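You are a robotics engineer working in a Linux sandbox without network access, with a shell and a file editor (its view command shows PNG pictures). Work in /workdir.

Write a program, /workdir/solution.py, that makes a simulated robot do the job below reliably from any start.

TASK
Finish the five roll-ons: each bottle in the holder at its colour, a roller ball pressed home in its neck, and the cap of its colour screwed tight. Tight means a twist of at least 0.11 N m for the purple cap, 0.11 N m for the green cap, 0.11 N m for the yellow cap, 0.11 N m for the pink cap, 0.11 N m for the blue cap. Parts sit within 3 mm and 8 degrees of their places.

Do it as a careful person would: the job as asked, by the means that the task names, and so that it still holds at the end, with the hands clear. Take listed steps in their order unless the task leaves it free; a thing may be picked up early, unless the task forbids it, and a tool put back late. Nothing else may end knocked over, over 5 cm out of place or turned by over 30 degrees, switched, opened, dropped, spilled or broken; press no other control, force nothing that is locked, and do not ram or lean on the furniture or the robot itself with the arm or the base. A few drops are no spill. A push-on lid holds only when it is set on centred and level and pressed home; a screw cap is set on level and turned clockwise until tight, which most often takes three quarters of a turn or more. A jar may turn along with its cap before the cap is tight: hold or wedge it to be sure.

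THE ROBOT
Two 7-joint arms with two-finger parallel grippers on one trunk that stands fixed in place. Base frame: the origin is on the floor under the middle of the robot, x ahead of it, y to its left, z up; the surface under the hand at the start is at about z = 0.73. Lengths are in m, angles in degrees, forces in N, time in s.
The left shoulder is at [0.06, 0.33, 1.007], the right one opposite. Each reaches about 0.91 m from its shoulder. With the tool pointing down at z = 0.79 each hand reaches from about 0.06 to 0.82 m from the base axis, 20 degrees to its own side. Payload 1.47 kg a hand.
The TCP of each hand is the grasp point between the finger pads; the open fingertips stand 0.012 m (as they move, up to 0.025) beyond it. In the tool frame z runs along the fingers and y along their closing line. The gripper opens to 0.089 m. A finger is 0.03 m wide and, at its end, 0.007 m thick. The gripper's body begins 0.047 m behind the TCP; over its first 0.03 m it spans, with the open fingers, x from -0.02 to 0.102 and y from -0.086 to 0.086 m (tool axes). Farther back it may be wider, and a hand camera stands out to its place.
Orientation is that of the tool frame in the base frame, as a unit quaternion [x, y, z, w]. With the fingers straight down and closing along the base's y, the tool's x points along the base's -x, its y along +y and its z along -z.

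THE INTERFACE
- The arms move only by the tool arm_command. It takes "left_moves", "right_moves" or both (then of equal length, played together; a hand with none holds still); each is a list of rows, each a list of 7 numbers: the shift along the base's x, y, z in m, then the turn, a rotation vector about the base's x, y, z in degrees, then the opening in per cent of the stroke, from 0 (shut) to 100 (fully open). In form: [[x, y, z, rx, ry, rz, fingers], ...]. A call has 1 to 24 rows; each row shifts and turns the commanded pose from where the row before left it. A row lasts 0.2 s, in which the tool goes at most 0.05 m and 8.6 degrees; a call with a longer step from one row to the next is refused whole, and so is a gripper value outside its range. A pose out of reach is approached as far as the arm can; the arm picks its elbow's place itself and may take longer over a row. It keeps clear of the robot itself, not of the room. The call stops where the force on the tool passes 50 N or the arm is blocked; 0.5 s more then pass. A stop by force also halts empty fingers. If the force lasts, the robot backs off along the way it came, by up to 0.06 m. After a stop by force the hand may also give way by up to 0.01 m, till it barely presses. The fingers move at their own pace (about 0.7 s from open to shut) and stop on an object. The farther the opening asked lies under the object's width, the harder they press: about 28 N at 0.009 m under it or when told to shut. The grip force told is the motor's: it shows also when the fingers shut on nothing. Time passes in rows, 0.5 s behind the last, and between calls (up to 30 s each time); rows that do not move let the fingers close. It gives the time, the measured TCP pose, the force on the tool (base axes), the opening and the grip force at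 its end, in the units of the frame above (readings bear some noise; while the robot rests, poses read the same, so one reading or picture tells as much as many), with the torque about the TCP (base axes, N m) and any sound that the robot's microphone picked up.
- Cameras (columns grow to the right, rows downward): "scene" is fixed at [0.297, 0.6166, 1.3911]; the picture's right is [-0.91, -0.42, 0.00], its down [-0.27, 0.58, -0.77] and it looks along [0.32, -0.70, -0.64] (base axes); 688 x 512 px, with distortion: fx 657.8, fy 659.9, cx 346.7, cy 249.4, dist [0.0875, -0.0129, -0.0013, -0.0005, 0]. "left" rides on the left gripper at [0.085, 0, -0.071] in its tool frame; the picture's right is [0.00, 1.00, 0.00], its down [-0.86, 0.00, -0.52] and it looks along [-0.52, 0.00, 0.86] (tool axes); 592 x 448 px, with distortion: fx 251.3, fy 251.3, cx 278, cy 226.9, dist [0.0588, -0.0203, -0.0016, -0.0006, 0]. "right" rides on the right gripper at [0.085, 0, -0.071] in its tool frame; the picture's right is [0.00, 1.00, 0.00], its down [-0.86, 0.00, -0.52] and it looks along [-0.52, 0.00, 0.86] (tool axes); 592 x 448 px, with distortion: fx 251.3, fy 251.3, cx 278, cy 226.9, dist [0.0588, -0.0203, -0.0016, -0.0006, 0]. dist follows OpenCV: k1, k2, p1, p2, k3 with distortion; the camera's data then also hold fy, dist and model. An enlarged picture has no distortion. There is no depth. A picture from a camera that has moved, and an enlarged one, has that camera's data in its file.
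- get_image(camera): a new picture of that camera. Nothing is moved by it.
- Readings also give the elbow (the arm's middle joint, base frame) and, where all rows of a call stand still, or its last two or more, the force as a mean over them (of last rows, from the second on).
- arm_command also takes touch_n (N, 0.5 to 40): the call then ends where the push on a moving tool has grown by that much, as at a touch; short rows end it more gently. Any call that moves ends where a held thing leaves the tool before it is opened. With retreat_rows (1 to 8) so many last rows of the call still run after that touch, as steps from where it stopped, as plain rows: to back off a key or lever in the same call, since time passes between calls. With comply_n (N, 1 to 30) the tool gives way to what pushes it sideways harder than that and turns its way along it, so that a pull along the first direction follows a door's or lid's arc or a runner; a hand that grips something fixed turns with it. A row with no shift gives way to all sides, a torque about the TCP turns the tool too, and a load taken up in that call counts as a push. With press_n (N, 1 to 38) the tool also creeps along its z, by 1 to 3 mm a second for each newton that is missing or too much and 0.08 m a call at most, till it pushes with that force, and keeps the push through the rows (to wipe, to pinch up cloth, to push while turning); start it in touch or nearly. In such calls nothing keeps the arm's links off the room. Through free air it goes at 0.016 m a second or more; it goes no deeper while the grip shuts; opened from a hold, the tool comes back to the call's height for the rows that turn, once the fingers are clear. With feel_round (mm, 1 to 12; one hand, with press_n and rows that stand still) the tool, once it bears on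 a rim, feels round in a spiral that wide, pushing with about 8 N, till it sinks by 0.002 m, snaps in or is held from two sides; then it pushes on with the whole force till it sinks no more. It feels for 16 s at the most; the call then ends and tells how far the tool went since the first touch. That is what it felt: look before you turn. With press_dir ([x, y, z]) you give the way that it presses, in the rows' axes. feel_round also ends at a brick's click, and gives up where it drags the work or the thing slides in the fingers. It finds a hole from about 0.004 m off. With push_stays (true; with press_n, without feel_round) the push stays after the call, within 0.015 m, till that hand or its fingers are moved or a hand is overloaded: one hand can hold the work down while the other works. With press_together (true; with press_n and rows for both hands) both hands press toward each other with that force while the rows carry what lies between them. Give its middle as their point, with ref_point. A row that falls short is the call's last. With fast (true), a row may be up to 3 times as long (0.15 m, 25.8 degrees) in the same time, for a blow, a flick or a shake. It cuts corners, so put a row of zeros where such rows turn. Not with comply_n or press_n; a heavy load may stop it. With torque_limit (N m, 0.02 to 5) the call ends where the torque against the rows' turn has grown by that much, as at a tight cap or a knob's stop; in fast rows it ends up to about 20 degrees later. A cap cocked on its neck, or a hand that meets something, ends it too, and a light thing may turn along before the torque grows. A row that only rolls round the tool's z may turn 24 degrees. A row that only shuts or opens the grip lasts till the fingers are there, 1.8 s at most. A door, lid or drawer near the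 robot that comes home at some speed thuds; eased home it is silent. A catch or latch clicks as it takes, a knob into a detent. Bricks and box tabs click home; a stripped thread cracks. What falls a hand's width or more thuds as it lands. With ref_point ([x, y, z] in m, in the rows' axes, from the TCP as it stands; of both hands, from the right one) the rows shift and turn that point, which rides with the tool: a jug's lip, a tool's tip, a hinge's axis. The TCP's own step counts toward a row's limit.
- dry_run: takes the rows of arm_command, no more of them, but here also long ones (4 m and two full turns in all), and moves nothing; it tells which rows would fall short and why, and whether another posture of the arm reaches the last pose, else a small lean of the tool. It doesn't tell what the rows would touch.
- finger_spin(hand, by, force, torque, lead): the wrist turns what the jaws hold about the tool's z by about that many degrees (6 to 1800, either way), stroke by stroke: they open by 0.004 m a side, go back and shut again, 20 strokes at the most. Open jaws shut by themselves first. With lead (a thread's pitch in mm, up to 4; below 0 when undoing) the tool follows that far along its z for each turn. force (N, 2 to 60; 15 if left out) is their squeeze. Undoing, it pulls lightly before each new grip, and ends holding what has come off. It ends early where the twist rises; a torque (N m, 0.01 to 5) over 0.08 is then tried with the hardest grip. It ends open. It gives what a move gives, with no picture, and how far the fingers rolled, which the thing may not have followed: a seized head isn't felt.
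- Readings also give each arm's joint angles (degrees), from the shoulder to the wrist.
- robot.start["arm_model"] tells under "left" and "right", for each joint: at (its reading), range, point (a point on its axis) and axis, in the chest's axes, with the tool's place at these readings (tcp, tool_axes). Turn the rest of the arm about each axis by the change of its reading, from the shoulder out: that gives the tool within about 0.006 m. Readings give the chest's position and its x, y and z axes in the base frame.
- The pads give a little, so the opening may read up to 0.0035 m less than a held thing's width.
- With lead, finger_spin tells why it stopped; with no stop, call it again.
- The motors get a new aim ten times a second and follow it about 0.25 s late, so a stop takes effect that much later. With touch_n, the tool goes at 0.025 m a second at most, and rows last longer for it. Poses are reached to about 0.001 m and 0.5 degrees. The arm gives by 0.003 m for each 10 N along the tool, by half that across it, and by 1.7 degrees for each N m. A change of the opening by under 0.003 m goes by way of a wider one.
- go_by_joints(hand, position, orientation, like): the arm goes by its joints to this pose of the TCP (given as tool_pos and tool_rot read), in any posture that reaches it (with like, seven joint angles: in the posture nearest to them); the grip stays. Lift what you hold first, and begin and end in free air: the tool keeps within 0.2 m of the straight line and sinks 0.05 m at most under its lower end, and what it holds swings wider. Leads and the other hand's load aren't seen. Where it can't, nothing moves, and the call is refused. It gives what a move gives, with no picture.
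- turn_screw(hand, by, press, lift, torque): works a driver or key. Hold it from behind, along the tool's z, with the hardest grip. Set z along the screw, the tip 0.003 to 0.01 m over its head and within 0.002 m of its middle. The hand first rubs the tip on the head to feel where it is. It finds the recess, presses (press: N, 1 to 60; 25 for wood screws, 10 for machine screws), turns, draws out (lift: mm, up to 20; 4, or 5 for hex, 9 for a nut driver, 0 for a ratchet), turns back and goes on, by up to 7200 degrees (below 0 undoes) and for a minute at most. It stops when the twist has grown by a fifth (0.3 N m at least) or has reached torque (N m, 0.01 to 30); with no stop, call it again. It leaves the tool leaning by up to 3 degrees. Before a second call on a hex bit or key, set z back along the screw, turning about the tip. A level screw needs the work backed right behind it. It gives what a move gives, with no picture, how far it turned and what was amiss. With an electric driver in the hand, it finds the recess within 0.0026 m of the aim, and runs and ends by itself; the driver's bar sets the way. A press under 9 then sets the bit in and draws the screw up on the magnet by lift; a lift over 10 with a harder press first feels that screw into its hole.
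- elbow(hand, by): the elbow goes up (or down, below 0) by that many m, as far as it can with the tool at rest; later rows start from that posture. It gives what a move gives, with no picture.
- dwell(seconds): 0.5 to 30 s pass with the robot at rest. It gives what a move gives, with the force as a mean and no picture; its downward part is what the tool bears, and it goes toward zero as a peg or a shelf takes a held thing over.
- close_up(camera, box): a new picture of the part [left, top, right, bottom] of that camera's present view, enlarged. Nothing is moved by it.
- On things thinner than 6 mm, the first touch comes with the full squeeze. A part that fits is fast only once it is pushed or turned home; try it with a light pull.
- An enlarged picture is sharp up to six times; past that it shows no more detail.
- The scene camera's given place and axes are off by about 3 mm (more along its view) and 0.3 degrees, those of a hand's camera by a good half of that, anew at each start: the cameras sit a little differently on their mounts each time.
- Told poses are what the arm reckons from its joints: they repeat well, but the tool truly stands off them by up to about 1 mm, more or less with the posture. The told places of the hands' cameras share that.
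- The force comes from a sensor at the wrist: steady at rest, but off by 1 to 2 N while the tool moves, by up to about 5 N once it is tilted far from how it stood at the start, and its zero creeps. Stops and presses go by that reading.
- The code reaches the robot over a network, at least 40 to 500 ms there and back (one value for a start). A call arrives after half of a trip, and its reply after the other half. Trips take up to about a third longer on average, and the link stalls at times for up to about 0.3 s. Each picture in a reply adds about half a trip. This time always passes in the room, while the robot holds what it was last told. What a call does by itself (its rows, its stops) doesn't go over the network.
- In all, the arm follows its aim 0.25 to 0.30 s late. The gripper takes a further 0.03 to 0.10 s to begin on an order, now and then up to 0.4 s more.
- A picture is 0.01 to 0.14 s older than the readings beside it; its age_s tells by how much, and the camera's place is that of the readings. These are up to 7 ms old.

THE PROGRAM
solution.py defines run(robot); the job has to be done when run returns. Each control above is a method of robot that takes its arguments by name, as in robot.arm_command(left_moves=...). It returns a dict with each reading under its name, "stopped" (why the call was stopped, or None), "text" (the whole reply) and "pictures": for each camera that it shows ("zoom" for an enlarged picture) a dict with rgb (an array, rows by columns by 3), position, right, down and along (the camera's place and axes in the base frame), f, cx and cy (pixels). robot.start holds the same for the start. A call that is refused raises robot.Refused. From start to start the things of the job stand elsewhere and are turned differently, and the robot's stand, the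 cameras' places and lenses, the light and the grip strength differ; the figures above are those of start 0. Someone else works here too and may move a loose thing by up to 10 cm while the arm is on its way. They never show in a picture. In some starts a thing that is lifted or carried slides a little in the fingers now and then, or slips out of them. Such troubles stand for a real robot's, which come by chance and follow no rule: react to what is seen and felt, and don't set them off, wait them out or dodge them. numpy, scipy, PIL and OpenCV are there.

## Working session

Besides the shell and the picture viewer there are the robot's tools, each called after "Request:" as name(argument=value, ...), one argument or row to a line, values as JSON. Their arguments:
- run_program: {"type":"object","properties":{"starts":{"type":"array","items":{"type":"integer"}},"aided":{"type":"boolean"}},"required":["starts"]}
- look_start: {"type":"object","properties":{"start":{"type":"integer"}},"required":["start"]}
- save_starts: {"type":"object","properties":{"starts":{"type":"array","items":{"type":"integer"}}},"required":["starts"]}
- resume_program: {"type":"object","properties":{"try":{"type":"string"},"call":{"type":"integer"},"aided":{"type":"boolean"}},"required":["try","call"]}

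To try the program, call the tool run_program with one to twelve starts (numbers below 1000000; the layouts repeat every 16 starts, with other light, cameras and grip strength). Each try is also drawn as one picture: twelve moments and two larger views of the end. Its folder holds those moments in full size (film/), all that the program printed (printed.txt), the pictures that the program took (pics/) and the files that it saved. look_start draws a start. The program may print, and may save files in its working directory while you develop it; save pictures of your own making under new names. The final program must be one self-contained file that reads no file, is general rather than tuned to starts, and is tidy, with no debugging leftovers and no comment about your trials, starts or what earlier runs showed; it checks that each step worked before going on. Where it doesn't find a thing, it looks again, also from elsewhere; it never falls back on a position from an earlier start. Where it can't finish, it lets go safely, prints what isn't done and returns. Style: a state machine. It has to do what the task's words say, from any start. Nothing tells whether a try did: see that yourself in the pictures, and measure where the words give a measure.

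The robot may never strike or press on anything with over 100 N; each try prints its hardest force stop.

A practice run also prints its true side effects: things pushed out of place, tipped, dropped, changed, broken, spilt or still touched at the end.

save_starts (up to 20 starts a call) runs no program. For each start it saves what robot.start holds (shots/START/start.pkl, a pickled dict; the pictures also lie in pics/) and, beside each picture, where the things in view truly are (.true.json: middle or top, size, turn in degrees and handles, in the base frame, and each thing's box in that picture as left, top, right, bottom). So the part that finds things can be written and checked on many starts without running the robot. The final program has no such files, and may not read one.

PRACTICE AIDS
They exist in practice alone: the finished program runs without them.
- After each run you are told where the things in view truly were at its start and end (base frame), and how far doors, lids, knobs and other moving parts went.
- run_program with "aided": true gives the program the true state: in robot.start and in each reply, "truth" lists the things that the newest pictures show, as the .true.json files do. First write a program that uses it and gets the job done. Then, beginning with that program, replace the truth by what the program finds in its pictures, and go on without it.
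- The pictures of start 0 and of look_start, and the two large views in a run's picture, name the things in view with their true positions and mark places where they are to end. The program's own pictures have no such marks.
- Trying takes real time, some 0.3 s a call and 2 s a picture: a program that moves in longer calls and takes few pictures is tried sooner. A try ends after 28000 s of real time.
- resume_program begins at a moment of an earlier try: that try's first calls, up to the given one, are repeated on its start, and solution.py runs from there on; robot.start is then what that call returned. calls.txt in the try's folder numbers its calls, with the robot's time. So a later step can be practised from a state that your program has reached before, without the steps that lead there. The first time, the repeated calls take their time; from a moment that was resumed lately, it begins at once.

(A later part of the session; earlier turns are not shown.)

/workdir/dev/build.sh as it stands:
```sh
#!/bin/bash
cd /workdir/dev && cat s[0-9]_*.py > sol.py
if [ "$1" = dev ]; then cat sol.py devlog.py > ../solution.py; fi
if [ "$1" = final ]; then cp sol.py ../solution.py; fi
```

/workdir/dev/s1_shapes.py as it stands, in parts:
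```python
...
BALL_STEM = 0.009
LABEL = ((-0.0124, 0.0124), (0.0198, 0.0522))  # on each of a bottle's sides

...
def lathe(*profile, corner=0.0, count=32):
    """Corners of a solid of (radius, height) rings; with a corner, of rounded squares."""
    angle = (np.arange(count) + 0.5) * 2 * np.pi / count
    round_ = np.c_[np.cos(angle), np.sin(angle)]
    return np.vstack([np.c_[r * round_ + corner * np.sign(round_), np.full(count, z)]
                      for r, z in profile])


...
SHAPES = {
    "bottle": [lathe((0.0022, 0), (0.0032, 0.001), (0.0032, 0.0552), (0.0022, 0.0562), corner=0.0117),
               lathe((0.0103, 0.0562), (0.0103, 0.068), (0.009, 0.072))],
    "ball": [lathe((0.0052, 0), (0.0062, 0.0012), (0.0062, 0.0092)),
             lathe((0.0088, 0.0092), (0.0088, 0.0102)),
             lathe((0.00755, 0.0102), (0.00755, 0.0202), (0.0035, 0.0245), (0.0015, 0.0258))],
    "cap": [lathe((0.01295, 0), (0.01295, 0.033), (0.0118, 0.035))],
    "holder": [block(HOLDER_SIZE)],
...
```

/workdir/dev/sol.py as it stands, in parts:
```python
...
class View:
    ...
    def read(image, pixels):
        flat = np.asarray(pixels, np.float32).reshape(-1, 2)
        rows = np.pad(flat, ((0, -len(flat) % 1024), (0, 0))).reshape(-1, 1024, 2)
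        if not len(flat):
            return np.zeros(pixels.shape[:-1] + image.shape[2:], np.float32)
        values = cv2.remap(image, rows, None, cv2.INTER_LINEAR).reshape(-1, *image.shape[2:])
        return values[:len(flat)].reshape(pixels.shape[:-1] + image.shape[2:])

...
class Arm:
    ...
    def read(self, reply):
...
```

```bash
cd /workdir; python3 - <<'E'
def sub(f,a,b):
    s=open(f).read(); assert s.count(a)==1,(f,a); open(f,'w').write(s.replace(a,b))
f='dev/s1_shapes.py'
sub(f,'''lathe((0.0022, 0), (0.0032, 0.001), (0.0032, 0.0552), (0.0022, 0.0562), corner=0.0117),
               lathe((0.0103, 0.0562), (0.0103, 0.068), (0.009, 0.072))]''','''lathe((0.0007, 0), (0.003, 0.0022), (0.003, 0.056), (0.0024, 0.0567), corner=0.0117),
               lathe((0.0105, 0.0567), (0.0105, 0.068), (0.0092, 0.072))]''')
sub(f,'((-0.0124, 0.0124), (0.0198, 0.0522))','((-0.01226, 0.01226), (0.0218, 0.054))')
sub(f,'lathe((0.01295, 0), (0.01295, 0.033), (0.0118, 0.035))','lathe((0.0123, 0), (0.01295, 0.0006), (0.01295, 0.033), (0.0116, 0.035))')
sub(f,'(0.0035, 0.0245)','(0.0039, 0.0245)')
E
dev/build.sh; grep -E "PLAN roller|held roller|seated|TOUCH|let go|!!|refit roller" runs/009_start6/dev.txt | awk '$2+0>=0' | sed -n '/PLAN roller/,$p' | cut -c1-185 | head -64
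```

```text
[ 562  886.9] PLAN roller ball left cost 0.4 grip [0.6983 0.0409 0.7671] 330/8 open 0.03 -> yellow [0.561  0.0247 0.8421] 330/8
[ 568  892.5]     refit roller ball [0.7016 0.0382 0.743 ] yaw 0 tilt 0.0 score 0.85 | err [-0.4  0.2  0. ] true yaw -74 tilt 0
[ 576  906.7]     held roller ball [0.5642 0.0232 0.8641] yaw -1 tilt 0.4 score 0.00 | err [0.2 0.2 0.1] true yaw -74 tilt 1 in hand [-0.1  0.  25.5] w 0.0147
[ 576  906.7]     seated yellow bottle [0.5639 0.0231 0.7779] yaw 60 tilt 0.0 score 0.91 | err [-0.1  0.1 -0.1] true yaw 150 tilt 0 off [-0.4 -0.1 -0.1]
[ 579  915.1]     arm_command 17 row 18 (left hand): TOUCH ['heard: snap'] [0.561, 0.0239, 0.8432] [-0.8, 0.8, 0.9] 0.0147
[ 579  915.1]     let go [ 0.  -0.9 -0.1] w 0.0147
[ 585  920.4]     seated roller ball [0.5643 0.0227 0.8183] yaw 60 tilt 0.0 score 0.88 | err [ 0.3 -0.3  0.3] true yaw -74 tilt 0 off [-0.  -0.5  0.4]
[ 585  920.4] PLAN roller ball right cost 0.5 grip [ 0.7024 -0.0878  0.7671] 45/8 open 0.03 -> green [ 0.5325 -0.0289  0.842 ] 30/8
[ 592  931.6]     refit roller ball [ 0.7045 -0.0876  0.743 ] yaw 0 tilt 0.0 score 0.93 | err [-1.5  0.4  0. ] true yaw -4 tilt 0
[ 600  946.2]     held roller ball [ 0.5349 -0.0274  0.8642] yaw -15 tilt 0.1 score 0.00 | err [-1.1 -0.4 -0.8] true yaw -19 tilt 0 in hand [-0.4  0.  25.2] w 0.0147
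[ 600  946.2]     seated green bottle [ 0.5347 -0.0276  0.7782] yaw 61 tilt 0.0 score 0.56 | err [-0.3  0.4  0.2] true yaw -30 tilt 0 off [ 0.2 -0.5  0.2]
[ 603  954.3]     arm_command 17 row 17 (right hand): TOUCH ['heard: snap'] [0.5325, -0.0283, 0.843] [-0.9, -0.5, 2.5] 0.0147
[ 603  954.3]     let go [0.4 0.8 0. ] w 0.0147
[ 609  959.6]     seated roller ball [ 0.5346 -0.0273  0.8171] yaw 60 tilt 0.0 score 0.40 | err [-1.4 -0.3 -0.9] true yaw -19 tilt 1 off [ 0.3 -0.1 -1. ]
[ 609  959.6]   !! Trouble the roller ball is not in its seat
[ 632  998.5]     seated green bottle [ 0.5347 -0.0265  0.7771] yaw 60 tilt 0.0 score 0.57 | err [-0.3  0.5 -0.9] true yaw -30 tilt 0 off [-0.6  0.7 -0.7]
[ 632  998.5] PLAN roller ball left cost 1.3 grip [ 0.7152 -0.0466  0.7661] 330/24 open 0.03 -> blue [0.6115 0.1239 0.8412] 0/24
[ 638 1004.0]     refit roller ball [ 0.7243 -0.0524  0.743 ] yaw 0 tilt 0.0 score 0.91 | err [0.3 0.6 0. ] true yaw 177 tilt 0
[ 646 1018.6]     held roller ball [0.6215 0.1239 0.8623] yaw 30 tilt 4.3 score 0.00 | err [-0.5 -0.1 -3.7] true yaw -153 tilt 0 in hand [-0.8  0.  26.5] w 0.0147
[ 646 1018.6]     seated blue bottle [0.6217 0.1237 0.7777] yaw 60 tilt 0.0 score 0.61 | err [ 0.7  0.7 -0.3] true yaw 60 tilt 0 off [ 0.4 -0.   0.2]
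[ 650 1021.9]     held roller ball [0.6223 0.1243 0.8466] yaw 30 tilt 0.1 score 0.00 | err [ 0.3  0.3 -3.4] true yaw -153 tilt 4 in hand [-0.8  0.  26.5] w 0.0147
[ 650 1021.9]     seated blue bottle [0.622  0.124  0.7775] yaw 61 tilt 0.0 score 0.72 | err [ 1.   1.  -0.5] true yaw 60 tilt 0 off [ 0.5  0.2 -0. ]
[ 653 1029.8]     arm_command 17 row 20 (left hand): TOUCH ['heard: snap'] [0.6091, 0.1235, 0.8386] [-2.1, 0.7, 0.9] 0.0147
[ 653 1029.8]     let go [-1.2 -0.5 -2.7] w 0.0147
[ 659 1035.9]     seated roller ball [0.6215 0.1238 0.8184] yaw 60 tilt 0.0 score 0.72 | err [ 0.5 -0.2  0.4] true yaw -153 tilt 2 off [ 0.  -0.1  0.7]
[ 659 1035.9] PLAN roller ball right cost 2.1 grip [ 0.8242 -0.0958  0.7651] 15/31 open 0.03 -> green [ 0.5223 -0.0273  0.8397] 0/31
[ 666 1047.3]     refit roller ball [ 0.8366 -0.0939  0.743 ] yaw 0 tilt 0.0 score 0.96 | err [-0.4  0.1  0. ] true yaw 60 tilt 0
[ 674 1062.7]     held roller ball [ 0.5349 -0.0273  0.8647] yaw -15 tilt 0.1 score 0.00 | err [-0.1 -0.3 -0.3] true yaw 45 tilt 0 in hand [-0.9  0.  25.2] w 0.0147
[ 674 1062.7]     seated green bottle [ 0.5346 -0.0268  0.7782] yaw 60 tilt 0.0 score 0.73 | err [-0.4  0.2  0.2] true yaw -30 tilt 0 off [-0.7  0.5  0. ]
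[ 676 1066.5]     arm_command 5 row 7 (right hand): TOUCH [] [0.5225, -0.026, 0.8663] [-0.8, -0.5, 1.5] 0.0147
[ 680 1069.2]     held roller ball [ 0.534  -0.027   0.8645] yaw -15 tilt 0.2 score 0.00 | err [ 0.  -1.  -0.5] true yaw 45 tilt 0 in hand [-0.9  0.  25.2] w 0.0147
[ 680 1069.2]     seated green bottle [ 0.5347 -0.0268  0.7785] yaw 61 tilt 0.0 score 0.75 | err [-1.3  0.2  0.5] true yaw -30 tilt 0 off [-0.6  0.4  0.2]
[ 682 1073.0]     arm_command 5 row 7 (right hand): TOUCH [] [0.5231, -0.026, 0.8663] [-1.1, -0.6, 1.6] 0.0147
[ 683 1074.6]   !! Trouble the roller ball does not go in
[ 687 1079.2]     held roller ball [0.5017 0.2015 0.8651] yaw 75 tilt 0.8 score 0.00 | err [-0.3 -0.5  0.1] true yaw 135 tilt 0 in hand [-0.7 -0.  25.2] w 0.0147
[ 690 1089.5]     arm_command 3 row 11 (right hand): TOUCH [] [0.5018, 0.1894, 0.7651] [-0.6, 0.2, 2.0] 0.0147
[ 690 1089.5]     let go [-0.2 -0.2  0. ] w 0.0147
[ 711 1123.0] PLAN roller ball left cost 0.0 grip [0.5027 0.2027 0.7669] 345/0 open 0.03 -> green [ 0.5352 -0.0265  0.8419] 330/0
[ 717 1131.4]     refit roller ball [0.5023 0.2024 0.743 ] yaw 0 tilt 0.0 score 0.77 | err [0.3 0.4 0. ] true yaw 135 tilt 0
[ 725 1146.3]     held roller ball [ 0.5353 -0.0264  0.8651] yaw -15 tilt 0.2 score 0.00 | err [ 0.3 -0.4  0.1] true yaw 120 tilt 0 in hand [-0.2  0.  23.4] w 0.0147
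[ 725 1146.3]     seated green bottle [ 0.5352 -0.0265  0.7778] yaw 60 tilt 0.0 score 0.62 | err [-0.8  0.5 -0.2] true yaw -30 tilt 0 off [-0.4  0.6 -0. ]
[ 727 1150.4]     arm_command 5 row 7 (left hand): TOUCH c [] [0.5354, -0.0269, 0.8674] [-0.1, 0.3, 0.6] 0.0147
[ 731 1153.0]     held roller ball [ 0.5351 -0.0265  0.8654] yaw -15 tilt 0.5 score 0.00 | err [ 0.1  0.5 -0.6] true yaw 120 tilt 1 in hand [-0.2  0.  23.4] w 0.0147
[ 731 1153.0]     seated green bottle [ 0.5352 -0.0263  0.7778] yaw 60 tilt 0.0 score 0.61 | err [-0.8  0.7 -0.2] true yaw -30 tilt 0 off [-0.4  0.4 -0. ]
[ 733 1157.2]     arm_command 5 row 7 (left hand): TOUCH c [] [0.536, -0.0261, 0.8675] [-0.3, 0.4, 0.7] 0.0147
[ 734 1158.7]   !! Trouble the roller ball does not go in
[ 738 1162.1]     held roller ball [0.4203 0.1022 0.8641] yaw -15 tilt 0.5 score 0.00 | err [0.3 0.2 0.1] true yaw 120 tilt 0 in hand [-0.2  0.  23.4] w 0.0147
[ 741 1172.3]     arm_command 3 row 11 (left hand): TOUCH [] [0.4197, 0.102, 0.7661] [0.0, 0.4, 0.2] 0.0147
[ 741 1172.3]     let go [-0.3  0.  -0.3] w 0.0147
[ 761 1202.0] PLAN roller ball right cost 0.0 grip [0.4198 0.1025 0.7669] 45/0 open 0.03 -> green [ 0.5352 -0.0264  0.8419] 30/0
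[ 767 1211.1]     refit roller ball [0.4187 0.1018 0.743 ] yaw 0 tilt 0.0 score 0.91 | err [-0.3 -0.2  0. ] true yaw 120 tilt 0
[ 775 1225.3]     held roller ball [ 0.5353 -0.0268  0.8647] yaw -15 tilt 0.0 score 0.00 | err [-0.7 -0.8 -0.3] true yaw 105 tilt 1 in hand [-0.1  0.  23.7] w 0.0147
[ 775 1225.3]     seated green bottle [ 0.5352 -0.0274  0.7784] yaw 61 tilt 0.0 score 0.50 | err [-0.8 -0.4  0.4] true yaw -30 tilt 0 off [ 0.3 -0.1  0.1]
[ 777 1229.1]     arm_command 5 row 6 (right hand): TOUCH [] [0.5348, -0.0267, 0.8678] [-1.0, -0.1, 1.6] 0.0147
[ 781 1231.8]     held roller ball [ 0.5348 -0.0275  0.8652] yaw -15 tilt 0.0 score 0.00 | err [-0.2 -0.5  0.2] true yaw 105 tilt 1 in hand [-0.1  0.  23.7] w 0.0147
[ 781 1231.8]     seated green bottle [ 0.5351 -0.0274  0.7784] yaw 61 tilt 0.0 score 0.50 | err [-0.9 -0.4  0.4] true yaw -30 tilt 0 off [ 0.3 -0.1  0.1]
[ 783 1235.6]     arm_command 5 row 7 (right hand): TOUCH [] [0.535, -0.0272, 0.868] [-0.8, -0.2, 1.9] 0.0147
[ 784 1237.2]   !! Trouble the roller ball does not go in
[ 788 1241.3]     held roller ball [ 0.5685 -0.3205  0.8621] yaw -45 tilt 8.6 score 0.00 | err [-5.5 -0.5 -3.9] true yaw 75 tilt 1 in hand [-5. -0. 27.] w 0.0147
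[ 791 1252.5]     arm_command 3 row 13 (right hand): TOUCH [] [0.5701, -0.3198, 0.7671] [-0.8, 0.1, 1.3] 0.0147
[ 791 1252.5]     let go [-4.   0.2  0.4] w 0.0147
[ 826 1312.3]     seated roller ball [0.5637 0.0224 0.818 ] yaw 60 tilt 0.0 score 0.66 | err [-0.3 -0.6  0. ] true yaw -74 tilt 0 off [ 0.2 -0.5  0. ]
[ 829 1320.2]     arm_command 5 row 16 (right hand): TOUCH [] [0.5635, 0.022, 0.8451] [-1.1, 0.1, 1.5] 0.026
[ 829 1320.2]     let go [-0.5 -0.6  6.1] w 0.026
```

```bash
cd /workdir; grep -E "PLAN roller|held roller|seated|TOUCH|let go|!!|refit roller|PRESS" runs/009_start0/dev.txt | sed -n '/PLAN roller/,$p' | cut -c1-185 | head -66 | tail -58
```

```text
[ 225  357.4]     refit roller ball [ 0.7352 -0.0665  0.75  ] yaw 0 tilt 0.0 score 0.88 | err [-0.8  0.5 -0. ] true yaw 93 tilt 0
[ 233  372.2]     held roller ball [ 0.6328 -0.0494  0.8654] yaw 15 tilt 1.0 score 0.00 | err [-0.2 -0.4  0.4] true yaw 110 tilt 2 in hand [ 0.  -0.1 26.9] w 0.0148
[ 233  372.2]     seated pink bottle [ 0.6323 -0.0502  0.7777] yaw -84 tilt 0.0 score 0.40 | err [-0.7 -0.2 -0.3] true yaw 96 tilt 0 off [0.6 0.2 0. ]
[ 236  381.7]     arm_command 17 row 20 (left hand): TOUCH ['heard: snap'] [0.6242, -0.0456, 0.8432] [-0.5, 0.5, 1.3] 0.0148
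[ 236  381.7]     let go [ 1.6 -0.9  1. ] w 0.0148
[ 242  387.8]     seated roller ball [ 0.632  -0.0506  0.8162] yaw -83 tilt 0.0 score 0.72 | err [-1.   0.4 -2.8] true yaw 110 tilt 4 off [ 0.4 -0.8 -1.1]
[ 242  387.8] PLAN roller ball right cost 0.4 grip [ 0.7343 -0.1102  0.7745] 15/8 open 0.03 -> green [0.6154 0.0638 0.8419] 30/8
[ 250  402.1]     refit roller ball [ 0.7382 -0.109   0.75  ] yaw 0 tilt 0.0 score 0.98 | err [ 0.2 -1.  -0. ] true yaw 93 tilt 0
[ 258  417.3]     held roller ball [0.6181 0.0656 0.8646] yaw 15 tilt 0.3 score 0.00 | err [ 0.1 -0.4 -0.4] true yaw 108 tilt 1 in hand [-0.1  0.  25.5] w 0.0148
[ 258  417.3]     seated green bottle [0.6204 0.0639 0.7775] yaw -84 tilt 0.0 score 0.23 | err [ 0.4 -1.1 -0.5] true yaw -84 tilt 0 off [ 0.2 -0.2 -0. ]
[ 262  421.1]     held roller ball [0.6204 0.0641 0.8462] yaw 16 tilt 0.2 score 0.00 | err [ 0.4 -0.9  0.2] true yaw 109 tilt 0 in hand [-0.1  0.  25.5] w 0.0148
[ 262  421.1]     seated green bottle [0.62   0.0637 0.7774] yaw -85 tilt 0.0 score 0.40 | err [ 0.  -1.3 -0.6] true yaw -84 tilt 0 off [ 0.8 -0.3 -0. ]
[ 265  430.0]     arm_command 17 row 21 (right hand): TOUCH ['heard: snap'] [0.6188, 0.0628, 0.8433] [-0.8, -0.3, 1.2] 0.0148
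[ 265  430.0]     let go [1.7 0.9 0.5] w 0.0148
[ 271  435.9]     seated roller ball [0.6197 0.0641 0.8171] yaw -84 tilt 0.0 score 0.76 | err [-0.3 -0.9 -0.9] true yaw 109 tilt 0 off [ 0.3  0.1 -0.7]
[ 271  435.9] PLAN roller ball right cost 1.7 grip [ 0.7833 -0.0302  0.7651] 15/31 open 0.03 -> purple [0.607  0.1105 0.84  ] 60/31
[ 277  441.6]     refit roller ball [ 0.796  -0.0269  0.743 ] yaw 0 tilt 0.0 score 0.97 | err [ 0.  -0.9  0. ] true yaw -120 tilt 0
[ 285  457.8]     held roller ball [0.6141 0.1216 0.8647] yaw 45 tilt 0.4 score 0.00 | err [ 0.1 -0.4 -0.3] true yaw -75 tilt 0 in hand [-0.3  0.  25.3] w 0.0148
[ 285  457.8]     seated purple bottle [0.6146 0.1214 0.7776] yaw -85 tilt 0.0 score 0.53 | err [ 0.6 -0.6 -0.4] true yaw 6 tilt 0 off [ 0.8 -0.3  0. ]
[ 288  467.5]     arm_command 17 row 21 (right hand): TOUCH ['heard: snap'] [0.6089, 0.1111, 0.8394] [-0.1, -0.5, 0.9] 0.0148
[ 288  467.5]     let go [0.8 0.8 0. ] w 0.0148
[ 295  481.0]     seated roller ball [0.6148 0.1227 0.819 ] yaw -86 tilt 0.0 score 0.77 | err [ 0.8 -0.3  1. ] true yaw -74 tilt 1 off [0.1 0.8 1. ]
[ 295  481.0] PLAN roller ball left cost 16.2 grip [0.7307 0.1673 0.7571] 276/59 open 0.03 -> None [0.378  0.1316 0.7586] 330/-38
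[ 301  487.6]     refit roller ball [0.7355 0.1468 0.7384] yaw -90 tilt 97.0 score 0.88 | err [-0.5 -0.2  0.4] true yaw 169 tilt 97
[ 301  487.6] PLAN roller ball left cost 22.2 grip [0.7354 0.158  0.7591] 90/-12 open 0.03 -> None [0.3712 0.282  0.7591] 0/-12
[ 308  497.2]     refit roller ball [0.7355 0.1466 0.7384] yaw -90 tilt 97.0 score 0.96 | err [-0.5 -0.4  0.4] true yaw 169 tilt 97
[ 316  514.1]     held roller ball [0.3595 0.2825 0.8608] yaw 180 tilt 96.9 score 0.00 | err [-0.5 -0.5 -0.2] true yaw 79 tilt 97 in hand [-7.1  0.1 21.8] w 0.0172
[ 319  524.6]     arm_command 3 row 9 (left hand): TOUCH c [] [0.3708, 0.2825, 0.758] [-0.1, 0.2, 0.0] 0.0172
[ 319  524.6]     let go [-0.4  0.5 -1.1] w 0.0172
[ 321  528.6] PLAN roller ball right cost 16.2 grip [0.3413 0.2827 0.7571] 360/59 open 0.03 -> None [ 0.378  -0.1276  0.7586] 30/-38
[ 323  531.5] PLAN roller ball right cost 20.9 grip [0.3534 0.2826 0.7571] 360/0 open 0.03 -> None [ 0.3542 -0.1395  0.7571] 15/0
[ 329  539.4]     refit roller ball [0.3602 0.2817 0.7384] yaw -180 tilt 97.0 score 0.88 | err [ 1.2 -0.3  0.4] true yaw 80 tilt 97
[ 337  556.5]     held roller ball [ 0.3603 -0.1379  0.8611] yaw -165 tilt 96.7 score 0.00 | err [0.3 0.1 0.1] true yaw 95 tilt 97 in hand [ 5.9 -0.1 17.8] w 0.0172
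[ 340  566.8]     arm_command 3 row 8 (right hand): TOUCH [] [0.3539, -0.1398, 0.7563] [-0.6, -0.3, 0.0] 0.0172
[ 340  566.8]     let go [-0.3 -0.3 -0.8] w 0.0172
[ 342  570.9] PLAN roller ball left cost 16.3 grip [ 0.3422 -0.143   0.7571] 15/59 open 0.03 -> None [0.378  0.1316 0.7586] 330/-38
[ 344  574.3] PLAN roller ball left cost 21.2 grip [ 0.3539 -0.1398  0.7571] -165/0 open 0.03 -> None [0.3642 0.2778 0.7571] -45/0
[ 351  583.4]     refit roller ball [ 0.3593 -0.1379  0.7384] yaw -165 tilt 97.0 score 0.90 | err [0.3 0.1 0.4] true yaw 95 tilt 97
[ 359  601.0]     held roller ball [0.3595 0.2829 0.8603] yaw -45 tilt 97.2 score 0.00 | err [-0.5 -0.1  0.3] true yaw -145 tilt 97 in hand [-6.   0.  18.6] w 0.0172
[ 362  611.7]     arm_command 3 row 10 (left hand): TOUCH [] [0.3646, 0.2781, 0.7569] [-0.5, 0.5, -0.2] 0.0172
[ 362  611.7]     let go [ 0.4  0.3 -0.2] w 0.0172
[ 364  615.7] PLAN roller ball right cost 16.2 grip [0.3731 0.2696 0.7571] 135/59 open 0.03 -> None [ 0.378  -0.1276  0.7586] 30/-38
[ 372  627.2]     refit roller ball [0.3609 0.2824 0.7384] yaw -45 tilt 97.0 score 0.88 | err [ 0.9 -0.6  0.4] true yaw -145 tilt 97
[ 380  645.6]     held roller ball [ 0.3597 -0.1378  0.865 ] yaw -150 tilt 0.3 score 0.00 | err [-0.3 -0.8  0. ] true yaw 177 tilt 0 in hand [-6.5 -0.  24.9] w 0.0148
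[ 383  656.0]     arm_command 3 row 9 (right hand): TOUCH [] [0.3782, -0.1281, 0.7593] [0.2, 0.1, 0.9] 0.0148
[ 383  656.0]     let go [ 0.2 -0.5  0.7] w 0.0148
[ 385  660.0] PLAN roller ball right cost 0.0 grip [ 0.3605 -0.1384  0.7669] 30/0 open 0.03 -> blue [ 0.6301 -0.1096  0.8418] 15/0
[ 391  664.2]     refit roller ball [ 0.3604 -0.1386  0.743 ] yaw 0 tilt 0.0 score 0.92 | err [ 0.4 -0.6  0. ] true yaw 177 tilt 0
[ 399  680.0]     held roller ball [ 0.6296 -0.1096  0.8613] yaw -15 tilt 1.6 score 0.00 | err [-1.4 -0.6 -1.7] true yaw 161 tilt 0 in hand [-1.   0.  27.5] w 0.0148
[ 399  680.0]     seated blue bottle [ 0.6323 -0.1086  0.7776] yaw -85 tilt 0.0 score 0.21 | err [-5.7 -1.6 -0.4] true yaw 6 tilt 0 off [-0.4  0.3 -0. ]
[ 403  683.9]     held roller ball [ 0.6322 -0.109   0.8468] yaw -15 tilt 1.3 score 0.00 | err [-0.8 -1.  -1.2] true yaw 161 tilt 0 in hand [-1.   0.  27.6] w 0.0148
[ 403  683.9]     seated blue bottle [ 0.6319 -0.1087  0.7775] yaw -85 tilt 0.0 score 0.23 | err [-6.1 -1.7 -0.5] true yaw 6 tilt 0 off [ 0.1  0.2 -0. ]
[ 406  692.0]     arm_command 17 row 17 (right hand): TOUCH [] [0.6375, -0.1081, 0.8494] [-0.3, 0.0, 0.2] 0.0148
[ 406  692.0]     let go [4.9 0.3 4.3] w 0.0148
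[ 412  697.7]     seated roller ball [ 0.6326 -0.1097  0.8094] yaw -84 tilt 0.0 score 0.56 | err [ -8.4  -2.7 -14.6] true yaw 168 tilt 12 off [ 0.5 -0.6 -8.1]
[ 412  697.7]   !! Trouble the roller ball is not in its seat
[ 436  740.8]     seated blue bottle [ 0.6377 -0.1082  0.777 ] yaw -84 tilt 0.0 score 0.61 | err [-1.3 -1.2 -1. ] true yaw 6 tilt 0 off [-0.7  0.2 -0.3]
[ 436  740.8]   !! Trouble there is no way to take the roller ball
```

```bash
cd /workdir; ls; ls dev; wc -l dev/s*.py; cat dev/build.sh; ls runs
```

```text
base.py
dev
mont.py
pics
runs
shots
solution.py
start0
tmp
build.sh
data.py
devlog.py
s1_shapes.py
s2_view.py
s3_fit.py
s4_find.py
s5_plan.py
s6_scene.py
s7_arm.py
s8_job.py
sol.py
tape.py
   212 dev/s1_shapes.py
   134 dev/s2_view.py
   147 dev/s3_fit.py
   171 dev/s4_find.py
   214 dev/s5_plan.py
   178 dev/s6_scene.py
   133 dev/s7_arm.py
   371 dev/s8_job.py
  1560 dev/sol.py
  3120 total
#!/bin/bash
cd /workdir/dev && cat s[0-9]_*.py > sol.py
if [ "$1" = dev ]; then cat sol.py devlog.py > ../solution.py; fi
if [ "$1" = final ]; then cp sol.py ../solution.py; fi
002_start10
003_start0
004_start0
005_start0
006_start0
007_start0
008_start0
008_start1
008_start10
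008_start11
008_start4
008_start6
009_start0
009_start2
009_start6
010_start2
```

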